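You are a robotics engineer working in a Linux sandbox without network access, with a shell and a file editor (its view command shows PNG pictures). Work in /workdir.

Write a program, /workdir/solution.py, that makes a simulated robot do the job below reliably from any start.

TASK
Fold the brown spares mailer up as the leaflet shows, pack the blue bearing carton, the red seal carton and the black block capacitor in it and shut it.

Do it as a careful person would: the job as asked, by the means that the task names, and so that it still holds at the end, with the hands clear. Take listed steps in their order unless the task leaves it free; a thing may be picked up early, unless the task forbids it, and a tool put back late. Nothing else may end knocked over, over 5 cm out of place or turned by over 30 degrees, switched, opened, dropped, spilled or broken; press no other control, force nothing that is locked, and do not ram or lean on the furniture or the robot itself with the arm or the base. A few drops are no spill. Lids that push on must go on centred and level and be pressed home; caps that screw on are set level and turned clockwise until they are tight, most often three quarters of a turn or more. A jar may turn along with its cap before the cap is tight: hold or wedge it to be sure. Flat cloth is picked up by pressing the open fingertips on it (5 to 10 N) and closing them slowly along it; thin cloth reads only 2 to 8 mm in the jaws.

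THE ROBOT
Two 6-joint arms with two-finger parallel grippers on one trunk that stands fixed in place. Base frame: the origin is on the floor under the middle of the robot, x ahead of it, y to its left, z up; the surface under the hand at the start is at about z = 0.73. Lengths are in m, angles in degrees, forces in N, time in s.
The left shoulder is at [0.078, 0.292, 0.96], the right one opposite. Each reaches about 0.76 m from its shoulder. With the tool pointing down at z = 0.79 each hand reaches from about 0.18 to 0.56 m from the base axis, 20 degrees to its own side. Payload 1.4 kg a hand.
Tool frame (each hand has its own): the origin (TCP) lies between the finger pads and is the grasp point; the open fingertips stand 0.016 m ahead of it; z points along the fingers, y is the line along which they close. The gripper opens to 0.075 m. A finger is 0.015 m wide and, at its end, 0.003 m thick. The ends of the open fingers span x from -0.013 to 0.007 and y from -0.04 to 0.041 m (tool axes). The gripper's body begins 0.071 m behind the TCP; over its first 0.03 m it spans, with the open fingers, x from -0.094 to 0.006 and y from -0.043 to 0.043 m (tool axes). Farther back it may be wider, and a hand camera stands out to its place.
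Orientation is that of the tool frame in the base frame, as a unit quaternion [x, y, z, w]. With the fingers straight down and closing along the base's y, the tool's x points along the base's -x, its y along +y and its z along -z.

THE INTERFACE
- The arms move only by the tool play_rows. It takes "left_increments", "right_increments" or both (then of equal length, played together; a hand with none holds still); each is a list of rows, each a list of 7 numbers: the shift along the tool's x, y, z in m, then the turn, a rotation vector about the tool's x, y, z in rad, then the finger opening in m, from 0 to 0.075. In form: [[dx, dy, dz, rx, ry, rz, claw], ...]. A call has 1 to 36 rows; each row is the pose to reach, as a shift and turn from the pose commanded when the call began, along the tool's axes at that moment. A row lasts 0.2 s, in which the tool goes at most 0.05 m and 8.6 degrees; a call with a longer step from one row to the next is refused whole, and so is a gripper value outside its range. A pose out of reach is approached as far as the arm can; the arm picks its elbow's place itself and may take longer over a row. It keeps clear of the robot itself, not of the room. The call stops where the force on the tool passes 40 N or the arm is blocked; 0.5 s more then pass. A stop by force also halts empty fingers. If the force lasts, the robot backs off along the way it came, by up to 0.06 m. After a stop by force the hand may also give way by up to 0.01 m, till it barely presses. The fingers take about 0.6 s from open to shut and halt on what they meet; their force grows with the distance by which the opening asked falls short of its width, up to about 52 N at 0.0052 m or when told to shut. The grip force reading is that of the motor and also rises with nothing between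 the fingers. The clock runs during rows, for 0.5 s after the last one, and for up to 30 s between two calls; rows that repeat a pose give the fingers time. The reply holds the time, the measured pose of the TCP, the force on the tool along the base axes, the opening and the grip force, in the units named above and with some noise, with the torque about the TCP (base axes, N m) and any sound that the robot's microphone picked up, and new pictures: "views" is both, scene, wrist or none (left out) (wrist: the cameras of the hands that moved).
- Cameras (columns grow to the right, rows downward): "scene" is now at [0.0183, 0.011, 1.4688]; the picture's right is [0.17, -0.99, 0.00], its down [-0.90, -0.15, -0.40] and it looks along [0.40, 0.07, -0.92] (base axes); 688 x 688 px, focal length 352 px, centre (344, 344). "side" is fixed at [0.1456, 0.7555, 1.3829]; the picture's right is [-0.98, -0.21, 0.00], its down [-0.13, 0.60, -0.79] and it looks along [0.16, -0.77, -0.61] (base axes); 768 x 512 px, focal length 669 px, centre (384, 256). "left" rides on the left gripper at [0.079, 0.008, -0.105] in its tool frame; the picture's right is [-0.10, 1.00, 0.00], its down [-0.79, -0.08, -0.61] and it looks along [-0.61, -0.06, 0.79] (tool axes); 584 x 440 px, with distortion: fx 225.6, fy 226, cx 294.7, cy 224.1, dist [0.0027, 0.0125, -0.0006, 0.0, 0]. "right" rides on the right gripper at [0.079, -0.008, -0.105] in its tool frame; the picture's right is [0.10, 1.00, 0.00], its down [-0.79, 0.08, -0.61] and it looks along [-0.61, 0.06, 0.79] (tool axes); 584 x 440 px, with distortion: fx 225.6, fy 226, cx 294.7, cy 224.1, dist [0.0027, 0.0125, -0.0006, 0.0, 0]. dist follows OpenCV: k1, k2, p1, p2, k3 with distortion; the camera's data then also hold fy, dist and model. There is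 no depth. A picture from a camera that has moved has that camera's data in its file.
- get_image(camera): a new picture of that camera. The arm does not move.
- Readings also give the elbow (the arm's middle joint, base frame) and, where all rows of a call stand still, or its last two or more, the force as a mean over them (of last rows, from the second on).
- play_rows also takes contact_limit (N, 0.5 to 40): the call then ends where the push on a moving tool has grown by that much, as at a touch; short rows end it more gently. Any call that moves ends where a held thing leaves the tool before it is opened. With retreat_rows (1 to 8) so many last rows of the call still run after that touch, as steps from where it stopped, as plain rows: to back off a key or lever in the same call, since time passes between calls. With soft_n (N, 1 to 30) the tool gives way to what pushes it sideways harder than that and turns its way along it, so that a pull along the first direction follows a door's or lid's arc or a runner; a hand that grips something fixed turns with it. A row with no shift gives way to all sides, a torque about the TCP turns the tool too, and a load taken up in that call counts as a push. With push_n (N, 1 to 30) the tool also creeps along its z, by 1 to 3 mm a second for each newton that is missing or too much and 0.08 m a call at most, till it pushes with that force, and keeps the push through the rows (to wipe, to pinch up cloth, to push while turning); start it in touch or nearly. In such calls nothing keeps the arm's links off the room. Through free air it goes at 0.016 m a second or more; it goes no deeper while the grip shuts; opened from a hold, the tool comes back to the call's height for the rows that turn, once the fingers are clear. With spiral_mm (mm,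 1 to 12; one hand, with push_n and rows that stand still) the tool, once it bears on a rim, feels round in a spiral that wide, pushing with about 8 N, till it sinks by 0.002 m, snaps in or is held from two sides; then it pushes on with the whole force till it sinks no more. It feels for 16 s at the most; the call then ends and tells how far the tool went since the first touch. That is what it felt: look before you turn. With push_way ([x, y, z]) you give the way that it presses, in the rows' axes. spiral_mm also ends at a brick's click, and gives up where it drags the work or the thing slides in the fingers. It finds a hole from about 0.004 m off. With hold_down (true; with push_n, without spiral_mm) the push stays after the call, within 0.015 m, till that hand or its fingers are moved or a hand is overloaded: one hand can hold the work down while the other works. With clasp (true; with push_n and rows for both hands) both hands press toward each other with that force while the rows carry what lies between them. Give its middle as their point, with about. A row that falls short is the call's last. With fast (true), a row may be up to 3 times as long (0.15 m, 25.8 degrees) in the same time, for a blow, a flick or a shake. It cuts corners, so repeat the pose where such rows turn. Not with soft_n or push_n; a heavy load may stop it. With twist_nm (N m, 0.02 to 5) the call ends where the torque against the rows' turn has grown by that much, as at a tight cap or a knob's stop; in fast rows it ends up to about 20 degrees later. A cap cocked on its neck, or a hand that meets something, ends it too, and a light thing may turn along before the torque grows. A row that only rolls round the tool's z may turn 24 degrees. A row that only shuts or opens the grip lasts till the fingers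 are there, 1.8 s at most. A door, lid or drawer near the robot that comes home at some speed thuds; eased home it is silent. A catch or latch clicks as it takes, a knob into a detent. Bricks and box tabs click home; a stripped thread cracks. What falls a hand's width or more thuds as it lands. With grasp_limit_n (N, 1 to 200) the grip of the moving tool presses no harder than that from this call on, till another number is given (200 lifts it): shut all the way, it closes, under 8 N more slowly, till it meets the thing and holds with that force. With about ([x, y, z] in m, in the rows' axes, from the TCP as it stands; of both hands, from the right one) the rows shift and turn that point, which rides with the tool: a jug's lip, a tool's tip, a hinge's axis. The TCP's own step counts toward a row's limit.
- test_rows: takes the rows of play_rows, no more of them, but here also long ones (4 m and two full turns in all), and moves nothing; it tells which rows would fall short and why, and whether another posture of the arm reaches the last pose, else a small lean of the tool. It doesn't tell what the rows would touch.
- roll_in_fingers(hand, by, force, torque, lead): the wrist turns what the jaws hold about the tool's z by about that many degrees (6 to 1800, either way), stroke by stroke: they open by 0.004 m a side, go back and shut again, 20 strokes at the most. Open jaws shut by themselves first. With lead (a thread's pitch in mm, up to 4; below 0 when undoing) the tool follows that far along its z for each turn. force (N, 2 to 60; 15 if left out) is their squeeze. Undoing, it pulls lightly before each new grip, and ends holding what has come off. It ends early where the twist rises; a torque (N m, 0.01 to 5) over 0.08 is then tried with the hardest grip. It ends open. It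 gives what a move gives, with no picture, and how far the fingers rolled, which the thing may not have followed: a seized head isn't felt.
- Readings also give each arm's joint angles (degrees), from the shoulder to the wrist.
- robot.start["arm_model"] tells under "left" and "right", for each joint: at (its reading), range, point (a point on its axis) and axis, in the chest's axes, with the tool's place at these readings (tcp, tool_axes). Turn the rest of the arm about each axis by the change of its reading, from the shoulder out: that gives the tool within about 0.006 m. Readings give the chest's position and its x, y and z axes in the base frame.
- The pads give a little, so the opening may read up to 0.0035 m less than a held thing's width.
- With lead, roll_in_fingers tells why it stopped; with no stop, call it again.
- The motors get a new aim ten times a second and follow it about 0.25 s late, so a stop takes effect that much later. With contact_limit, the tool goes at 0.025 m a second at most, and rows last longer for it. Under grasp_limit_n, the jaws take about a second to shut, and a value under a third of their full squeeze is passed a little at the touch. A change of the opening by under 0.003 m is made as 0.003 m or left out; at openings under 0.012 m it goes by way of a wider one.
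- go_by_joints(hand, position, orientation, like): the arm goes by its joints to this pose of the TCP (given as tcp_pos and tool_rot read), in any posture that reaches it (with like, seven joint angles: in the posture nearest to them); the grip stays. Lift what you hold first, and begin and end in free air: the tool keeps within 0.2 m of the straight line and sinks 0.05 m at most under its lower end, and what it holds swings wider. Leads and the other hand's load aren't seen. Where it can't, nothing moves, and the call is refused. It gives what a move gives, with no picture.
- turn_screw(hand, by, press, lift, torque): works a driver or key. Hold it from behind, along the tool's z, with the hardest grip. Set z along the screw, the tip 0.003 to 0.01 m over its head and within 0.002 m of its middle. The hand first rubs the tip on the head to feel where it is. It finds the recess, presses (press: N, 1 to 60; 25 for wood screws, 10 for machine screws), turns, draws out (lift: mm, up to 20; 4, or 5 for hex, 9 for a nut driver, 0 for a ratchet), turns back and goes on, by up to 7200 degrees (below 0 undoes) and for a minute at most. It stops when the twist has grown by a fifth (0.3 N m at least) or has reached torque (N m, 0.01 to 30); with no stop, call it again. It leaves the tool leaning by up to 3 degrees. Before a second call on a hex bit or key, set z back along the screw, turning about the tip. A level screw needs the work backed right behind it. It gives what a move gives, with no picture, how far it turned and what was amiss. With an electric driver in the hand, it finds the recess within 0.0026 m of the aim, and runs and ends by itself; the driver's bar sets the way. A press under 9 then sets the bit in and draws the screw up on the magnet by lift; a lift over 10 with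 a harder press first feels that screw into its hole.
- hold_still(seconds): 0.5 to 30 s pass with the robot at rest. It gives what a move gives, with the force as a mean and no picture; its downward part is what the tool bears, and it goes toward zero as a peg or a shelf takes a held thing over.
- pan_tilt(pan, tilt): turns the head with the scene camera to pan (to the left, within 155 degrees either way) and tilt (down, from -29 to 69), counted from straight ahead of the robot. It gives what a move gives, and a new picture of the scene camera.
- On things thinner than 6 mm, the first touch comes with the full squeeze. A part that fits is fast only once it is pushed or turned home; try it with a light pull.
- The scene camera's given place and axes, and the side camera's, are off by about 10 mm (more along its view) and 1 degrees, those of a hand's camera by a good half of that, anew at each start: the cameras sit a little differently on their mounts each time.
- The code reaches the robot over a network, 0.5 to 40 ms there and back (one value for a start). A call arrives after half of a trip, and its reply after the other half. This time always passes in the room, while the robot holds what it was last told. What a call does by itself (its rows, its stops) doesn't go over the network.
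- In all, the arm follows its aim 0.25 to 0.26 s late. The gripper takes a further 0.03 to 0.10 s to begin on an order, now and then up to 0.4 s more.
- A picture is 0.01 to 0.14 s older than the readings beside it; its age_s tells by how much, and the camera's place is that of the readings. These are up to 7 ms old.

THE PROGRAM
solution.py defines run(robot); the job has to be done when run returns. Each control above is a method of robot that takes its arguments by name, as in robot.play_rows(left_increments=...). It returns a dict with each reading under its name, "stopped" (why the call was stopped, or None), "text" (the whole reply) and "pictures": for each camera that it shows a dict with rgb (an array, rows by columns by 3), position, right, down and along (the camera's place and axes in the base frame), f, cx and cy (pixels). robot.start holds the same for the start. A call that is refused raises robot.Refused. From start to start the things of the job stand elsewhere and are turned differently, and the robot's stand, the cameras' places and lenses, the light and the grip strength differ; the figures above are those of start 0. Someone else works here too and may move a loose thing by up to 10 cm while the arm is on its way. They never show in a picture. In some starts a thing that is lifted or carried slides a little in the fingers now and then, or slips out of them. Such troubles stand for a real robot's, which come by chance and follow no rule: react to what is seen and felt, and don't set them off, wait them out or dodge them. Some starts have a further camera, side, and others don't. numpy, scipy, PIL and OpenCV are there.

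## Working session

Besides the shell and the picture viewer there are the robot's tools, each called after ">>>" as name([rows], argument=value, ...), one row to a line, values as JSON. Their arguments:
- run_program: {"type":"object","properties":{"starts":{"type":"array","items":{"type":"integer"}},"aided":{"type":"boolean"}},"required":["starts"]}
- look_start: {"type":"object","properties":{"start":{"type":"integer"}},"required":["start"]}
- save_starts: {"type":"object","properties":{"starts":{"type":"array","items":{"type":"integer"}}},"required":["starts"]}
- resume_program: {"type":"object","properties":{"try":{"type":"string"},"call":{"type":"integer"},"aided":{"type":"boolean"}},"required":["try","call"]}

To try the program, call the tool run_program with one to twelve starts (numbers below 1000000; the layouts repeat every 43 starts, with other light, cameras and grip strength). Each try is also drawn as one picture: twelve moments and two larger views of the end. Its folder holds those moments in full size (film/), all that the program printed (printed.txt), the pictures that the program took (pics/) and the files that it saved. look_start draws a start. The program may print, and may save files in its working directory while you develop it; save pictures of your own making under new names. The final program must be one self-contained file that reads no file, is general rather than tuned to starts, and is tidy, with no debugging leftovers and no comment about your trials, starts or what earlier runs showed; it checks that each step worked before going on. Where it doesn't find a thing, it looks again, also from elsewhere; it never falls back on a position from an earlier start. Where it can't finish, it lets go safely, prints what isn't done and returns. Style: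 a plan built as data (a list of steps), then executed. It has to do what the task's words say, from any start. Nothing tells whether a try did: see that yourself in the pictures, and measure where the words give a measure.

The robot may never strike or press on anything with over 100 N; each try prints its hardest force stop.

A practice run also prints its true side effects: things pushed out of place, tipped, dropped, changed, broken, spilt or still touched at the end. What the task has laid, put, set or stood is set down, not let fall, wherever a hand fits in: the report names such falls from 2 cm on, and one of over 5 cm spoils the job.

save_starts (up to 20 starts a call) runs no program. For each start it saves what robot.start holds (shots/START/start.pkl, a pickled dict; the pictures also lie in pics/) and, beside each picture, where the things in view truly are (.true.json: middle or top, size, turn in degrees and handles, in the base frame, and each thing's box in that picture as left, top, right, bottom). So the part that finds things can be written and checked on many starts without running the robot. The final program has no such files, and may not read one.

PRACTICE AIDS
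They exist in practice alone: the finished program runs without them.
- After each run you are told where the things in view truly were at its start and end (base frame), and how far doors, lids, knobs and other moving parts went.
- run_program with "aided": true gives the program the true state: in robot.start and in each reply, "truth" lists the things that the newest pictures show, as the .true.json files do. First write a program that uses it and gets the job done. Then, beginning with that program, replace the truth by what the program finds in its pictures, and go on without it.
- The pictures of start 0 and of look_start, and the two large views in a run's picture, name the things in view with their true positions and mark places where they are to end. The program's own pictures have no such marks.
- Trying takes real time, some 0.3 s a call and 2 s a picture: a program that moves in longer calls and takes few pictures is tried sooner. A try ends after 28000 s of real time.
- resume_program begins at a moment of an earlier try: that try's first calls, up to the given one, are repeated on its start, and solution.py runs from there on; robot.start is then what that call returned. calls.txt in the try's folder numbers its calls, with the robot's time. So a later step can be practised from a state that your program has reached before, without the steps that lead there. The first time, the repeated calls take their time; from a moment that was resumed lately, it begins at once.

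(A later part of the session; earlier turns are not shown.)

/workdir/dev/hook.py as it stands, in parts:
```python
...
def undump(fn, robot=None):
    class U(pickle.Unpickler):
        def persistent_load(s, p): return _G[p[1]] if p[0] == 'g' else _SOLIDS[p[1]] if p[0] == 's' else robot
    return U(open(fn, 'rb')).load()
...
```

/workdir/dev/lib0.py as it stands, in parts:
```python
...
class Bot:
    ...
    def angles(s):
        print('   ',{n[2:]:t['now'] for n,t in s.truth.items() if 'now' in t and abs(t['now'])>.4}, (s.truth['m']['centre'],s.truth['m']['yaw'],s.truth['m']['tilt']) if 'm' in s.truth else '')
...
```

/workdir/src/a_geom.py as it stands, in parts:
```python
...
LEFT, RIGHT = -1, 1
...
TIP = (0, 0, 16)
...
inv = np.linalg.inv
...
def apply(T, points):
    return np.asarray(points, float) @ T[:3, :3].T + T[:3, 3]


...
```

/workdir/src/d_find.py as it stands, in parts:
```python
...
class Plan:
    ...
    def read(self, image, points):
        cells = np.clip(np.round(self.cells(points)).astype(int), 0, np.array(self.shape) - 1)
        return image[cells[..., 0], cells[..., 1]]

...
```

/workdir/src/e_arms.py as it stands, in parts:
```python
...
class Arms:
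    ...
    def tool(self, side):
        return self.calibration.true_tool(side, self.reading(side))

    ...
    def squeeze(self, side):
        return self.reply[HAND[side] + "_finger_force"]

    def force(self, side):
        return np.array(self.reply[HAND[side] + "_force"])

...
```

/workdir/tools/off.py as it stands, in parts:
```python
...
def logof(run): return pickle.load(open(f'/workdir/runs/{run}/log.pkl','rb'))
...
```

```bash
cd /workdir; python - <<'E'
exec(open('/workdir/tools/off.py').read())
import os
for d in sorted(glob.glob('runs/09[0-6]_start*'))+sorted(glob.glob('runs/08[0-9]_start*')):
    run=d[5:]
    try:
        j,n0=undump(d+'/state_15.pkl'); j2,n1=undump(d+'/state_16.pkl')
        if j.stepname!='join the left ears': continue
        L=[(n,undump(f)) for f in sorted(glob.glob(d+'/look_*.pkl')) for n in [int(f[-7:-4])] if n0<n<=n1]
        T=L[-1][1]['truth']; out=[]
        for n,nm,kw,r in logof(run):
            if nm=='play_rows' and n0<n<=L[-1][0] and 'left_increments' in kw:
                j.arms.reply=r; p=apply(inv(j.frame),apply(j.arms.tool(LEFT),TIP)); out.append(f"({p[1]:.1f},{p[2]:.1f} g{j.arms.squeeze(LEFT):.0f} F{j.arms.force(LEFT)[2]:.0f})")
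        print(run,T['m back wall']['now'],T.get('m front wall',{}).get('now'),'est',round(j2.angles['back'],1),' '.join(out[-5:]))
    except Exception as e: pass
E
```

```text
090_start18 87.2 88.7 est 88.2 (18.1,26.3 g56 F2) (18.2,26.5 g14 F1) (5.4,9.7 g11 F8) (3.7,12.4 g10 F1) (3.8,12.3 g57 F0)
092_start2 90.3 88.1 est 91.4 (17.8,26.0 g51 F1) (17.7,26.1 g12 F0) (3.5,6.1 g9 F9) (1.9,8.5 g10 F-1) (1.8,8.4 g51 F-2)
092_start35 87.1 88.4 est 85.5 (18.1,26.3 g60 F3) (18.2,26.2 g15 F1) (5.2,9.3 g12 F10) (4.6,11.6 g12 F0) (4.4,11.6 g60 F0)
092_start64 87.5 88.2 est 89.1 (19.1,26.6 g49 F3) (18.7,26.8 g12 F2) (8.2,9.5 g14 F10) (8.4,11.4 g14 F-0) (8.6,11.5 g50 F-1)
092_start82 91.2 88.2 est 93.0 (18.2,26.8 g59 F1) (18.2,26.9 g14 F1) (4.1,7.1 g12 F12) (3.7,9.8 g10 F-0) (3.7,9.9 g58 F-0)
094_start35 87.4 88.9 est 87.3 (18.6,26.3 g60 F4) (18.5,26.0 g15 F3) (7.2,8.9 g12 F11) (8.6,10.8 g12 F-0) (8.3,10.9 g60 F0)
094_start4 89.8 88.1 est 91.0 (19.7,27.0 g53 F2) (19.9,27.1 g13 F-0) (7.8,7.8 g10 F9) (8.7,9.9 g9 F0) (8.6,9.9 g54 F-0)
094_start42 88.8 88.6 est 90.4 (18.5,25.7 g58 F3) (18.3,26.0 g15 F2) (5.2,8.1 g11 F9) (5.8,10.0 g11 F-0) (4.9,10.1 g58 F-1)
094_start58 88.2 87.8 est 90.1 (16.3,24.6 g51 F2) (16.4,24.8 g13 F0) (5.0,7.1 g9 F8) (5.8,9.1 g8 F-0) (5.4,9.2 g50 F-1)
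094_start82 89.8 88.1 est 89.5 (19.1,26.4 g58 F2) (18.4,26.4 g14 F1) (5.3,8.3 g13 F12) (5.4,10.8 g12 F0) (5.5,10.7 g57 F0)
096_start100 89.7 88.4 est 90.3 (18.7,25.8 g50 F0) (18.5,25.8 g13 F-0) (5.1,7.2 g9 F9) (4.9,9.5 g9 F0) (5.6,9.4 g51 F0)
096_start103 87.6 88.2 est 87.7 (18.0,26.7 g53 F-0) (18.1,26.6 g13 F0) (7.6,8.7 g10 F13) (9.0,10.1 g10 F0) (8.5,10.4 g53 F1)
096_start105 90.3 88.3 est 93.5 (18.0,27.4 g58 F2) (17.5,27.4 g14 F1) (5.3,8.4 g11 F10) (4.9,10.6 g11 F-0) (5.2,10.6 g58 F0)
096_start87 88.2 88.5 est 90.2 (16.5,26.2 g59 F1) (16.8,26.1 g16 F0) (5.3,8.3 g12 F11) (5.4,10.2 g12 F-0) (5.5,10.3 g59 F0)
096_start89 89.3 87.6 est 90.4 (19.2,27.6 g52 F2) (19.0,27.4 g13 F3) (7.3,7.8 g9 F7) (7.0,9.3 g9 F-1) (7.4,9.4 g52 F0)
096_start92 91.1 88.6 est 93.7 (19.2,27.1 g56 F3) (19.2,27.3 g14 F2) (3.7,8.4 g11 F9) (3.9,9.9 g11 F-0) (3.7,10.0 g56 F0)
096_start93 91.1 87.7 est 85.2 (19.0,27.0 g56 F1) (19.0,26.9 g14 F1) (4.8,7.3 g11 F13) (5.6,9.6 g11 F1) (5.2,9.4 g56 F-0)
096_start95 89.0 88.1 est 89.7 (18.4,26.1 g51 F2) (18.4,26.1 g13 F0) (4.9,7.6 g9 F10) (5.5,9.8 g9 F-0) (5.0,9.9 g51 F1)
096_start96 89.6 88.5 est 90.6 (18.9,26.0 g51 F-0) (18.8,26.0 g13 F1) (6.1,7.8 g9 F9) (6.2,9.6 g9 F-0) (5.9,9.6 g50 F-0)
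096_start99 91.8 88.2 est 93.8 (18.4,27.1 g52 F0) (18.1,27.1 g13 F1) (5.0,6.3 g9 F10) (4.5,8.2 g9 F-1) (4.4,8.4 g52 F-0)
082_start0 90.4 88.8 est 91.5 (21.2,26.0 g53 F-1) (21.5,26.1 g13 F-0) (9.3,6.4 g10 F12) (9.0,8.7 g9 F-0) (8.5,8.7 g52 F-0)
082_start5 89.7 88.1 est 91.1 (18.1,26.1 g54 F-0) (18.2,26.3 g13 F2) (5.4,7.5 g10 F9) (6.1,9.6 g10 F-0) (6.0,9.8 g54 F-1)
085_start0 91.0 88.9 est 92.2 (18.4,27.0 g52 F2) (18.3,26.9 g13 F1) (4.4,7.4 g10 F8) (3.7,9.3 g9 F1) (3.7,9.2 g52 F0)
085_start12 86.7 88.2 est 89.4 (18.3,26.2 g57 F1) (18.5,26.0 g14 F1) (6.6,7.8 g11 F14) (7.8,10.1 g11 F1) (7.6,10.4 g57 F-0)
085_start29 90.1 88.1 est 91.7 (17.4,26.4 g54 F2) (17.2,26.4 g13 F2) (5.5,6.6 g10 F8) (5.5,8.3 g10 F1) (5.3,8.3 g54 F0)
088_start2 91.0 87.8 est 92.4 (18.4,26.8 g51 F0) (18.8,26.5 g12 F1) (4.0,6.2 g9 F11) (4.5,8.4 g9 F1) (4.4,8.5 g51 F1)
089_start20 86.5 88.4 est 86.8 (18.3,25.8 g56 F0) (18.3,25.8 g14 F0) (4.5,9.5 g11 F9) (2.2,12.1 g11 F1) (2.0,12.2 g55 F0)
```

```bash
cd /workdir; ls; ls runs | tail -15; wc src/*.py; cat build.sh
```

```text
build.sh
dev
pics
runs
shots
solution.py
src
start0
tools
096_start96
096_start97
096_start99
097_start102
098_start102
099_start102
100_start102
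101_start102
102_start97
103_start99
104_start99
105_start99
106_start95
107_start95
108_start99
  264  1380  9141 src/a_geom.py
   82   482  3694 src/b_model.py
  199  1304 10514 src/c_vision.py
  194  1243  9699 src/d_find.py
  192  1079  9541 src/e_arms.py
  352  2253 18788 src/f_job.py
  521  3621 29001 src/g_fold.py
   63   278  2411 src/h_plan.py
 1867 11640 92789 total
#!/bin/bash
# build.sh            -> final solution.py
# build.sh dev [file] -> solution.py with the dev hook and an optional settings file
cd /workdir
python - "$@" <<'P'
import sys,glob
s='\n\n'.join(open(f).read().rstrip()+'\n' for f in sorted(glob.glob('src/*.py')))
if len(sys.argv)>1:
    s+=open('dev/hook.py').read()
    for a in sys.argv[2:]: s+='\n'+(open(a).read() if a.endswith('.py') else a)+'\n'
compile(s,'solution.py','exec'); open('solution.py','w').write(s)
P
```

```bash
cd /workdir; cat src/g_fold.py
```

```text
HOLD = 22


class Job(Bench):
    """Folds, packs and shuts the mailer."""

    def locate(self, creases=(), doubts=()):
        """Corrects the mailer's place, and the angles of its creases, from new pictures.  `creases` tells which of them
        may be far off, and how far; `doubts` are quite other angles that some of them may have."""
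        views = self.views()
        loose = {**{name: 2.5 for name in PANELS if PANELS[name].parent}, **dict(creases)}
        frame = self.frame if self.holds else follow(views[0], self.frame, self.angles)
        fits = [locate(views, frame, {**self.angles, **doubt}, loose) for doubt in ({}, *doubts)]
        fit = max(fits, key=lambda fit: doubts and sum(cover(view, fit.frame, fit.angles) for view in views))
        self.frame, self.angles = fit.frame, fit.angles

    def dither(self, size):
        """An offset that differs from one attempt at a step to the next."""
        return (0, size, -size)[self.attempt % 3]

    def pinch(self, side, thickness, what, **options):
        opening = self.close(side, **options)
        expect(thickness - 2 < opening < thickness + 2, f"the {HAND[side]} hand missed the {what}")

    # ---- the front wall

    def astride(self, side, opening, tilt=0, height=0, press=0, y=-45):
        """The hand astride the front wall, with its inner finger on the base behind the crease."""
        R = rx(-tilt) @ leaning(side, 25 + 3 * side, 0, 90)
        return self.at(side, (side * 77, y, CARD + height), R, -press * UP, (6.5, -side * opening / 2, 16))

    def land(self, side, tilt, y):
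        """Lowers the open hand till it feels the card, and bears down there.  Returns the card's height and the push."""
        T = self.astride(side, OPEN, tilt, y=y)
        self.settle(side, raised(T, 6), OPEN)
        for _ in range(8):
            if self.arms.force(side)[2] < 4:
                self.go(side, raised(self.arms.aim(side), -1.5), speed=20)
        height, press = (self.arms.tool(side) - T)[2, 3], HOLD
        for _ in range(2):
            self.go(side, self.astride(side, OPEN, tilt, height, press, y), speed=40, dwell=1, may_stop=True)
            press += np.clip(0.7 * (HOLD - self.arms.force(side)[2]), -6, 6)
        return height, press

    def grip_edge(self, side, tilt, width):
        """A hand presses on the base with its inner finger and closes the outer one on the front wall's edge.  Where
        the opening is not the width expected, it tries again a little otherwise.  Returns its height, push and place."""
        y = -44.5
        for _ in range(3):
            height, press = self.land(side, tilt, y)
            opening = self.close(side, GENTLE + 1 + self.attempt)
            self.note(f"gripped {height:.1f}")
            if width - 5 < opening < 73.5 and self.arms.squeeze(side) > 2:
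                return height, press, y
            self.lift_off(side, tilt)
            y, tilt = (y + np.clip(width - opening, -3, 3), tilt + 0.6 * (opening < width)) if opening > 40 else (y, tilt - 1)
        raise Failed("the fingers missed the front wall's edge")

    def pry(self, side, tilts, height, press, y):
        """Tips the gripped wall up over the inner finger, which keeps bearing on the base."""
        for tilt in tilts:
            self.go(side, self.astride(side, self.arms.opening(side), tilt, height, press, y), spin=10, dwell=1, may_stop=True)
            expect(self.arms.squeeze(side) > 2 and self.arms.opening(side) > 25, "the front wall's edge slipped from the fingers")
            press += np.clip(0.7 * (HOLD - self.arms.force(side)[2]), -6, 6)
        self.note(tilts[-1])

    def lift_off(self, side, tilt):
        if self.arms.opening(side) > 25:
            self.go(side, OPEN, grasp_limit_n=HARD, may_stop=True)
        self.go(side, raised(self.arms.tool(side), 5), speed=60, may_stop=True)
        self.go(side, OPEN, self.astride(side, OPEN, tilt, 8), grasp_limit_n=HARD)

    def hover(self):
        """Brings both hands over the front wall, with the blank in its place."""
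        for _ in range(3):
            self.both(lambda side: [(self.astride(side, OPEN, 0, 70), OPEN)], dwell=2, grasp_limit_n=HARD)
            self.locate({"front": 4}, [{"front": angle} for angle in (0, 15, 30, 50) if self.attempt])
            distance, angle = apart(self.frame, self.goal())
            if distance < 25 and angle < 9:
                return
            self.square_blank()
        raise Failed("the blank does not stay in its place")

    def raise_front(self):
        """The hands take turns at gripping the wall's edge and tipping it up over their inner finger, till the right
        one can shut on the wall, which stands it up."""
        self.hover()
        turns = ((RIGHT, (-1.2, 2, 5.5), 68), (LEFT, (1, 6, 13, 20, 28), 66), (RIGHT, (2, 6, 13, 20, 28), 7), (LEFT, (2, 9, 17, 25, 32), 7), (RIGHT, (2, 2), 7))
        for number, (side, tilts, width) in enumerate(turns[2 * (self.angles["front"] > 14):]):
            height, press, y = self.grip_edge(side, tilts[0], width)
            if number:
                self.lift_off(-side, 2)
            if side == RIGHT and self.arms.opening(side) < 58:
                break
            self.pry(side, tilts[1:], height, press, y)
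        self.go(LEFT, self.astride(LEFT, OPEN, 2, 90), ready(LEFT))
        for opening, y, limit in ((30, -46, 20), (15, -47, 20), (7, -47.5, HARD)):
            opening = min(opening, self.arms.opening(RIGHT))
            self.go(RIGHT, (self.astride(RIGHT, opening, 1, height + 1, 7, y), opening), speed=40, grasp_limit_n=limit, may_stop=True)
        self.pinch(RIGHT, CARD, "front wall")
        self.angles["front"], self.holds[RIGHT] = 90, "front"

    def wall_grip(self, side, angle=89, press=0, radius=32):
        x, lean = {LEFT: (49, 36), RIGHT: (57, 27)}[side]
        point = (side * (x + (radius - 32) / 2), -HALF_DEPTH - radius * cosd(angle), CARD / 2 + radius * sind(angle))
        return self.at(side, point, rx(90 - angle) @ leaning(side, lean, 0, 90), -press * UP)

    def take_front(self, side):
        """A hand takes the front wall over from the other one and holds the blank down by it."""
        if side not in self.holds:
            self.go(side, (self.wall_grip(side, radius=110), 40), self.wall_grip(side))
            self.pinch(side, CARD, "front wall")
            self.holds[side] = "front"
        if -side in self.holds:
            self.leave_front(-side)
        self.go(side, self.wall_grip(side, press=12), may_stop=True)
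        self.locate({"front": 4})

    def leave_front(self, side):
        self.holds.pop(side, None)
        self.go(side, self.arms.tool(side))
        self.go(side, 40)
        self.go(side, self.wall_grip(side, radius=130), ready(side))

    def slide(self, side, frame, press=0):
        """Moves the blank along the bench by its front wall."""
        self.go(side, self.wall_grip(side, 88))
        self.frame = frame
        self.go(side, self.wall_grip(side, 88), self.wall_grip(side, 88, press), speed=100)

    # ---- the back wall

    def swung(self, angle, gain=1, lead=0, extra=0):
        """The left hand with the base swung over its back crease by an angle, a little ahead and bearing on it."""
        wall = 90 - 0.29 * max(0, angle - 90)
        point = (-49, HALF_DEPTH * (1 - 2 * cosd(angle)) + 32 * cosd(wall) + lead, CARD / 2 + 2 * HALF_DEPTH * sind(angle) + 32 * sind(wall))
        around = 1 + 0.044 * min(angle, 0.38 * angle + 9)
        inward = np.interp(angle, (0, 50, 95, 104, 150), (0, 3, 3, 10, 10)) + extra
        return self.at(LEFT, point, rx(wall - 90) @ leaning(LEFT, 36, 0, 90), gain * rx(-angle) @ (0, inward, around))

    def crease_back(self):
        """Breaks the back crease by swinging the base over it, at first with the lid pinned down."""
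        self.slide(LEFT, SWING)

        def pin(x, y, z):
            return self.at(RIGHT, (x, y, z), leaning(RIGHT, 25, 0, 90))

        self.go(RIGHT, (pin(55, 143, 100), OPEN), pin(55, 143, 14))
        self.go(RIGHT, pin(55, 143, 3), speed=25)
        self.press(RIGHT, HOLD)
        lead = extra = 0
        for angles in ((10, 20, 30), (40, 50, 60), (70, 80, 90), (97, 104), (104,), (104,)):
            self.go(LEFT, *(self.swung(angle, 1, lead, extra) for angle in angles), speed=80)
            lead = np.clip(lead + (self.swung(angles[-1], 0) - self.arms.tool(LEFT))[0, 3], 0, 25)
            extra = np.clip(extra + (angles[-1] > 100) * (11 - self.arms.force(LEFT)[2]), 0, 16)
            self.note(f"{angles[-1]} {lead:.0f} {extra:.0f}")
        self.go(RIGHT, pin(55, 143, 8), pin(75, 170, 40), pin(190, 175, 120), ready(RIGHT))
        self.go(LEFT, *(self.swung(angle, 1, lead * share, extra * share) for angle, share in ((112, 1), (124, 0.8), (135, 0.5), (143, 0.2), (152, 0))),
                speed=60, dwell=2)
        self.note("top")
        self.go(LEFT, *(self.swung(angle, 0) for angle in range(132, 19, -20)), self.wall_grip(LEFT, 88), speed=100)
        self.slide(LEFT, WORK, 14)
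        self.angles["back"] = 62
        self.press(LEFT, HOLD)
        self.locate({"back": 12, "lid": 6})
        expect(self.angles["back"] > 45, "the back wall does not stay up")

    # ---- the ears

    def fold_back_ear(self, side):
        """Strokes the ear far over, so that it rests square to its wall."""
        self.press(-side, HOLD)
        name, point, wall = ("back ear", side), (side * 124, 90), self.angles["back"]

        def hand(angle):
            return leaning(side, *(np.interp(angle, (0, 50, 80, 140), row) for row in ((55, 55, 55, 38), (22, 35, 45, 68), (-15, -30, -30, -35))))

        def stroke(angle, gap=6, gain=1):
            angles = {name: angle, "back": np.interp(angle, (0, 20, 50, 90, 140, 175), (wall, wall + 11, wall + 14, wall + 5, 46, 33))}
            return self.at(side, spot(name, angles, (*point, -gap)), hand(angle), gain * effort(name, angles, point))

        entry = np.maximum(spot(name, {"back": wall}, (side * 124, 95, -18)), (-np.inf, -np.inf, 12))
        self.go(side, *((self.at(side, entry + way, hand(0)), 0) for way in ((side * 70, 0, 50), 0)))
        self.go(side, *(stroke(angle) for angle in (10, 30, 50, 70, 95, 115, 135, 155, 175)), speed=80)
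        self.note("over")
        self.go(side, stroke(140, 14, 0), stroke(100, 18, 0), stroke(75, 18, 0), self.at(side, (side * 190, -20, 90), leaning(side, 45, 45)))
        self.angles.update({name: 86, "back": wall - 7})
        self.locate({name: 12, "back": 8})
        expect(self.angles[name] > 75, "the ear does not stay in")

    def fold_front_ear(self, side):
        name, point, R = ("front ear", side), (side * 124, -92), leaning(side, 32, 0, 60)

        def stroke(angle, gap=6, gain=1):
            angles = {name: angle, "front": 89}
            return self.at(side, spot(name, angles, (*point, -gap)), R, gain * effort(name, angles, point))

        self.go(side, (raised(stroke(0, 30), 70), 0), stroke(0, 22))
        self.go(side, *(stroke(angle) for angle in np.linspace(10, 166, 9)), speed=80)
        self.note("over")
        self.go(side, stroke(126, 18, 0), stroke(96, 18, 0), raised(stroke(96, 18, 0), 80))
        self.angles[name] = 86
        self.locate({name: 12, "back": 5})
        expect(self.angles[name] > 75, "the ear does not stay in")

    def ear_grip(self, side, wall, ear, back=0, press=0):
        P = panel_pose(("back ear", side), {"back": wall, ("back ear", side): ear})
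        z, x = P[:3, :3] @ (-side * sind(37), -cosd(37), 0), P[:3, :3] @ (side * cosd(37), -sind(37), 0)
        return self.at(side, apply(P, (side * 113, 86, 0)) - back * z, axes(z, x), -press * UP)

    def ears_grip(self, side, x, y, z, tilt=38, force=None):
        return self.at(side, (side * x, y, z), rx(tilt) @ leaning(side), force)

    def erect_back(self, side):
        """Bends the back wall upright by its ear, so that it springs back less."""
        wall = self.angles["back"]
        self.go(side, self.ears_grip(side, 100, -30, 150), (self.ear_grip(side, wall, 84, 70), 50), self.ear_grip(side, wall, 84))
        self.pinch(side, CARD, "back ear")
        self.go(side, *(self.ear_grip(side, wall + (94 - wall) * share, 90, press=5 * share) for share in (0, 0.33, 0.66, 1)), speed=50, dwell=1)
        self.note("erect")
        self.go(side, 13, may_stop=True)
        self.angles["back"] = 68

    def join_ears(self, side):
        """Pinches both ears of a side together, which holds both walls upright.  A light grip first drags the back
        ear down, sliding on the front one."""
        def arc(angle, press=0, back=0):
            _, y, z = spot("back", {"back": angle}, (0, 62.3, 40.5))
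            R = rx(np.interp(angle, (68, 92), (49, 39))) @ leaning(side)
            return self.at(side, (side * 90, y + self.dither(-2.5), z) - back * R[:, 2], R, press * rx(angle + 76) @ UP)

        ear = ("back ear", side)
        if self.attempt:
            self.locate({"back": 8, ear: 10}, [{"back": angle} for angle in (50, 60)])
        if self.angles[ear] < 77:
            self.fold_back_ear(side)
        if self.angles["back"] < 63:
            self.erect_back(side)
        self.go(side, self.ears_grip(side, 91, -10, 90))
        self.go(side, 44)
        self.go(side, arc(68, back=10), speed=100)
        self.settle(side, arc(68), 44)
        self.note("astride")
        self.pinch(side, CARD, "ears")
        self.close(side, 11)
        self.go(side, *(arc(angle, 9) for angle in (76, 84, 93)), speed=15, dwell=2, may_stop=True)
        self.note("dragged")
        self.go(side, raised(self.arms.tool(side), 3), speed=15, dwell=2, may_stop=True)
        self.pinch(side, CARD, "ears")
        self.angles.update({"back": 88, ear: 90, ("front ear", side): 90})
        self.note("hard")
        self.locate({"back": 8}, [{"back": angle} for angle in (55, 70)])
        upright = self.angles["back"] > 84
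        self.angles["back"] = self.angles["back"] if upright else 68
        expect(upright, "the back wall did not come upright")
        self.holds[side] = "ears"
        self.leave_front(-side)

    # ---- the side walls

    def flap(self, side, x, z, lean, opening=0, tilt=0):
        """The hand with its inner finger against the side flap."""
        R = rx(tilt) @ leaning(side, lean)
        return self.at(side, (side * x, -4, z), R, offset=(0, side * (opening / 2 + 1.5) * (opening > 0), 16)), opening

    def jaws(self, side, z, opening, press=0):
        """The hand astride a side wall."""
        return self.at(side, (side * 90, -4, z), rx(25) @ leaning(side), -press * UP), opening

    def clear_wing(self, side):
        """Bends the lid's wing back a little, out of the way of the side flap."""
        name, R = ("wing", side), leaning(side, 50, 45)
        _, y, z = spot(name, self.angles, (side * 128, 172, 0))
        if y < HALF_DEPTH + 4 or self.attempt:
            depth = HALF_DEPTH + 38 + 4 * self.attempt
            outside = self.at(side, (side * 198, 0, z + 25), R)
            self.go(side, (outside, 0), self.at(side, (side * 124, y - 22, z), R))
            self.go(side, self.at(side, (side * 114, depth, z), R, (0, 2, 0)), dwell=2, speed=80)
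            self.note("pushed")
            self.go(side, self.at(side, (side * 160, depth - 15, z + 5), R), outside)
            self.angles[name] = -6
            self.locate({name: 6, "lid": 4})

    def lift_flap(self, side):
        """Tips the blank to get a finger under the side flap, and lifts the flap against the ears."""
        held = self.arms.tool(-side)
        tipped = raised(self.frame @ about(ry(-side * 12), (-side * HALF_WIDTH, 0, 0)) @ inv(self.frame) @ held, 12)
        self.arms.move({-side: [held, tipped], side: [self.flap(side, 280, 120, 52), self.flap(side, 260, 14, 52)]})
        self.go(side, self.flap(side, 197, 14, 52))
        self.note("under")
        self.arms.move({-side: [loaded(-side, held, -8 * UP)], side: [self.flap(side, 192, 24, 52)]}, speed=60)
        way = [self.flap(side, *row) for row in ((178, 55, 52), (155, 82, 48, 20, 7), (122, 97, 35, 50, 17), (92, 95, 22, OPEN, 25))]
        for part in (way[:2], way[2:3], way[3:]):
            self.go(side, *part, speed=60, dwell=1, may_stop=True)
            self.note("raised")
            if norm(self.arms.force(side)) > 11:
                self.go(side, *way[1::-1], speed=80)
                raise Failed("the side flap caught on something")

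    def roll_side(self, side):
        """Stands a side flap up, rolls it over the ears and presses its tab home."""
        clicks = self.arms.clicks
        if self.attempt:
            self.locate({("outer", side): 15, ("top", side): 15, ("inner", side): 15}, [{("outer", side): angle} for angle in (0, 25, 50, 75)])
        self.clear_wing(side)
        self.lift_flap(side)
        self.go(side, self.flap(side, 68, 74, 10, OPEN, 25), *(self.jaws(side, *row) for row in ((52, 60), (41, 54), (25, 52), (11, 48))), speed=80)
        self.note("over")
        if self.close(side) > 4 * CARD:
            self.go(side, OPEN, dwell=2)
            self.pinch(side, 3 * CARD, "side wall")
        self.angles.update({("outer", side): 90, ("top", side): 82, ("inner", side): 98, ("back ear", side): 90, ("front ear", side): 90})
        for opening in (10.2, 9.7, 10.7, 10.0, 9.4, 10.4):
            if self.arms.clicks == clicks:
                self.seat_tab(side, opening)
        expect(self.arms.clicks > clicks, "the tab did not click")
        self.holds[side] = "wall"
        self.let_wall(-side)
        self.locate({("top", side): 8, ("inner", side): 8})
        self.bring(side, 12)

    def seat_tab(self, side, opening):
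        """The fingers hold the inner wall over its slot and stroke it down, first loosely and then with a light grip."""
        for waypoint in (self.arms.tool(side), 15, self.jaws(side, 23, 15)):
            self.go(side, waypoint, speed=30, may_stop=True)
        self.go(side, opening, dwell=3, may_stop=True)
        self.go(side, self.jaws(side, 15, opening), speed=12, may_stop=True)
        self.note("loose")
        self.close(side, 8)
        self.go(side, self.jaws(side, 13, 0, 14), speed=15, dwell=1, may_stop=True)
        self.note("light")
        self.close(side)

    def bring(self, side, press):
        """The hand that holds the box takes it back to its place."""
        T = WORK @ inv(self.frame) @ self.arms.tool(side)
        self.frame = WORK
        self.go(side, raised(self.arms.tool(side), 3), raised(T, 3), speed=60, dwell=1)
        self.go(side, loaded(side, T, -press * UP), speed=40, dwell=1)
        self.locate()

    def let_wall(self, side):
        self.holds.pop(side, None)
        T = self.arms.tool(side)
        self.go(side, T)
        self.go(side, self.arms.opening(side) + 16)
        self.go(side, raised(T @ shift(z=-50), 70), ready(side))

    # ---- packing

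    def square_box(self):
        """Takes the open box back to its place by its front wall, if it has strayed."""
        def grip(z):
            return self.at(side, (side * 32, -HALF_DEPTH, z), leaning(side, 15, 0, 90))

        for _ in range(3):
            self.locate({"lid": 5})
            distance, angle = apart(self.frame, WORK)
            if distance < 15 and angle < 5:
                return
            side = LEFT if self.frame[1, 3] > 0 else RIGHT
            self.go(side, (grip(130), 36), grip(44))
            self.pinch(side, CARD, "front wall")
            self.frame = WORK
            self.go(side, grip(45), speed=80, dwell=1)
            self.settle(side, grip(44), 0)
            self.go(side, 30)
            self.go(side, grip(130), ready(side))
        raise Failed("the box does not stay in its place")

    def put_in(self, part):
        """Sets a part down on the box's floor, which the hand feels while it still holds the part."""
        side = part.side
        if not self.handy(part, self.places[part]):
            self.move_aside(part)
        grip = self.take(part)
        R, height = ry(part.lean) @ rx(PACK_TILT) @ leaning(side), CARD + grip[2, 3] + 16 * grip[2, 2] + part.size[0] / 2 * sind(abs(part.lean))
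        entry, slot = part.slots

        def way(*points):
            return [self.at(side, point, R) for point in points]

        self.carry(part, raised(self.places[part] @ grip, 70), *way((side * 170, -70, 110), (entry, -60, 110), (entry, -12, 80), (entry, -2, 45)))
        self.carry(part, *way((entry, 0, height + 5), (slot, 0, height + 5)), speed=50)
        self.go(side, *way((slot, 0, height - 1)), speed=20, contact_limit=4, may_stop=True)
        self.go(side, part.size[0] + 5)
        self.go(side, *way((slot, -2, 45), (slot, -12, 80), (slot, -60, 110), (side * 170, -70, 110)), ready(side))

    def lies_inside(self, part):
        """Whether a hand's camera, looking straight down, sees a part in the box."""
        side = part.side
        before = self.at(side, (side * 110, -90, 150), leaning(side, 0, 0, 70))
        self.go(side, (before, OPEN), self.at(side, (-side * 15, -62, 115), leaning(side, -4, 0, 90)), dwell=2)
        view, = self.views([side])
        self.go(side, before, ready(side))
        view.blockers += [(solid, T) for solid, T, _ in walls(self.frame, self.angles)]
        score, place = part.find_near(view, self.frame, 70, 2)
        return score > 0.15 and (np.abs((inv(self.frame) @ place)[:2, 3]) < (72, 38)).all()

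    def pack(self, part):
        self.square_box()
        if not (self.attempt and self.lies_inside(part)):
            self.put_in(part)
        del self.places[part]

    # ---- the lid

    def vee(self, side, out, ahead, opening, up, lean=75, lid=0, force=(0, 0, 0)):
        """The hand reaching in from the side astride the lid, its front finger `out` beyond the wing's crease,
        `ahead` before the lid and `up` from the lid's crease."""
        point = spot("lid", {"back": 90, "lid": lid}, (side * (LID_HALF + out), LID_HINGE + up, ahead))
        return self.at(side, point, rx(max(lid, 3)) @ leaning(side, lean, 0, 90), force, (0, side * opening / 2, 16)), opening

    def stroke(self, side, marks, away):
        """Pushes a flap along marks (pose, opening, force) and goes away.  The hand makes up for its lag, and the
        other one, which holds the lid, braces itself against the push."""
        held, aim, lag = self.arms.tool(-side), self.arms.aim(-side), np.zeros(3)
        for T, opening, force in marks + marks[-1:]:
            force = self.frame[:3, :3] @ force * (1 + 0.2 * self.attempt)
            for _ in range(3):
                self.arms.move({side: [(shift(*lag) @ loaded(side, T, force), opening)],
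                                -side: [loaded(-side, aim, -force, apply(inv(held) @ T, TIP))]}, speed=80, may_stop=True)
                miss = apply(self.arms.tool(-side) @ inv(held) @ T, TIP) - apply(self.arms.tool(side), TIP)
                lag = np.clip(lag + 0.7 * miss, -30, 30)
                self.note(np.round(self.frame[:3, :3].T @ lag))
                if miss @ unit(force) < 4:
                    break
        self.arms.move({side: away, -side: [aim]}, speed=70)

    def clamp_lid(self, side):
        """Takes the lid low down by one edge, and sets the box square by it."""
        self.square_box()
        lid = self.angles["lid"] + self.angles["back"] - 90
        self.go(side, self.vee(side, 90, 20, 40, 56, 62, lid), self.vee(side, -20, 20, 40, 26, 72, lid))
        self.pinch(side, CARD, "lid")
        self.holds[side], self.frame = "lid", WORK
        self.go(side, self.vee(side, -20, 1.5, 0, 26, 72), self.vee(side, -20, 1.5, 0, 26, 72, force=-4 * UP), speed=60)
        self.angles["lid"] = 0
        self.locate()

    def unclamp_lid(self, side):
        self.holds.pop(side, None)
        self.go(side, 30)
        self.go(side, self.vee(side, 75, 15, 30, 55, 70))

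    def fold_tuck(self, side):
        def finger(angle, radius, opening, out=-34, lean=76):
            gap = 1.5 + 7 * sind(angle) + 7 * max(0, cosd(angle))
            return self.vee(side, out, radius * sind(angle) - gap * cosd(angle), opening,
                            LID_END - LID_HINGE + radius * cosd(angle) + gap * sind(angle), lean)

        self.go(side, self.vee(side, 80, -24, 55, 143, 62), self.vee(side, -34, -24, 55, 143, 76))
        rows = ((12, 44, 55), (28, 44, 55), (46, 43, 55), (68, 42, 55), (90, 41, 55), (112, 40, 50), (132, 39, 42), (150, 38, 28))
        self.stroke(side, [(*finger(*row), effort("tuck", {"back": 90, "tuck": row[0]}, (0, LID_END + row[1]))) for row in rows],
                    [finger(*row) for row in ((125, 40, 48), (100, 44, 60), (75, 48, 60), (65, 48, 60), (65, 48, 60, 70, 62))])
        self.angles["tuck"] = 80
        self.locate({"tuck": 12}, [{"tuck": angle} for angle in (0, 25, 50)])
        expect(self.angles["tuck"] > 60, "the tuck flap does not stay in")

    def fold_wing(self, side):
        """Strokes a wing over and pinches it flat on the lid."""
        name = ("wing", side)

        def mark(angle, radius, opening, up):
            ahead = radius * sind(angle) - 1.5 * cosd(angle) * (2 + cosd(angle))
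            return (*self.vee(side, radius * cosd(angle) + 2 * sind(angle), ahead, opening, up),
                    effort(name, {"back": 90, name: angle}, (side * (LID_HALF + radius), 170)))

        self.go(side, self.vee(side, 75, -24, 50, 56, 64), self.vee(side, 42, -20, 50, 56))
        rows = ((15, 42, 52, 56), (40, 42, 52, 56), (65, 41, 52, 55), (90, 40, 50, 53), (112, 38, 43, 50), (132, 35, 34, 47), (150, 32, 22, 45))
        self.stroke(side, [mark(*row) for row in rows], [self.vee(side, -29, 5, 8, 45), self.vee(side, -28, 4, 0, 45, force=-3 * UP)])
        opening = self.close(side)
        self.note("pinched")
        expect(1.5 * CARD < opening < 4 * CARD, "the wing did not fold over")
        self.angles[name], self.holds[side] = 170, "wing"

    def crease_lid(self):
        """Bends the lid forward by its wings and lets it go."""
        self.both(lambda side: [self.vee(side, -28, 4, 0, 45, 76, lid, -4 * UP) for lid in (10, 20, 30, 40)], speed=60)
        self.note("forward")
        self.holds.clear()
        self.both(lambda side: [self.vee(side, *row, 20) for row in ((-28, 4, 0, 45, 76), (-26, 20, 26, 45, 76), (-10, 30, 40, 48, 76),
                                                                     (12, 30, 45, 52, 76), (60, 26, 45, 60, 66))], speed=60)
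        self.both(lambda side: [ready(side)])
        self.angles.update({"lid": 18, ("wing", LEFT): 100, ("wing", RIGHT): 100})
        self.locate({"lid": 8, "tuck": 8, ("wing", LEFT): 10, ("wing", RIGHT): 10})
        expect(min(self.angles["wing", side] for side in SIDES) > 86, "the wings do not stay in")

    def ridge(self, side, lid, tuck, tilt, above=0, press=0):
        """The hand astride the crease between lid and tuck flap, which it holds at an angle."""
        half = (180 - tuck) / 2
        opening = 80 * sind(half)
        depth = (opening / 2 - CARD / 2 / cosd(half)) * cosd(half) / sind(half)
        point = spot("lid", {"back": 90, "lid": lid}, (side * 15, LID_END, 0)) - (depth - above) * rx(lid - half) @ UP
        return self.at(side, point, rx(tilt) @ leaning(side, 10, 0, 90), -press * UP), opening

    def on_lid(self, side, lid, up, tilt, opening, press):
        """The hand with its back finger on the lid."""
        point = spot("lid", {"back": 90, "lid": lid}, (side * 15, LID_HINGE + up, -CARD / 2))
        return self.at(side, point, rx(tilt) @ leaning(side, 10, 0, 90), -press * UP, (0, -side * (opening / 2 + 1.5), 16)), opening

    def shut(self, side):
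        """Leads the lid down with the tuck flap bent in behind the front wall, and presses it home."""
        lid, tuck = self.angles["lid"] + self.angles["back"] - 90, self.angles["tuck"]
        self.go(side, (self.at(side, (side * 130, 0, 215), leaning(side, 10, 0, 90)), 60),
                raised(self.ridge(side, lid, tuck, 0, 18)[0], 25), self.ridge(side, lid, tuck, -2, 18))
        self.go(side, *(self.ridge(side, *row, press=press) for *row, press in
                        ((35, tuck + 4, -3, 2), (45, 102, 5, 2), (50, 118, 13, 2), (58, 120, 22, 3), (66, 120, 28, 3))), speed=50)
        self.note("entering")
        self.go(side, *(self.on_lid(side, *row) for row in ((70, 66, 12, 52, 3), (75, 66, 2, 70, 4), (82, 68, 0, OPEN, 4), (90, 72, 0, OPEN, 6))), speed=45)
        self.note("down")
        self.go(side, self.on_lid(side, 90, 72, 0, OPEN, 16), speed=20, dwell=3)
        rest = self.on_lid(side, 90, 72, 0, OPEN, 0)[0]
        gap = (self.arms.tool(side) - rest)[2, 3]
        self.go(side, rest, raised(rest, 60), ready(side))
        self.angles.update({"lid": 90, "tuck": 85, ("wing", LEFT): 100, ("wing", RIGHT): 100})
        self.locate({"lid": 4}, [{"lid": lid, "tuck": tuck} for lid in (30, 45, 60) for tuck in (80, 40, 0)])
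        expect(gap < 3 and self.angles["lid"] > 72, "the lid does not stay shut")

    def note(self, tag):
        pass
```

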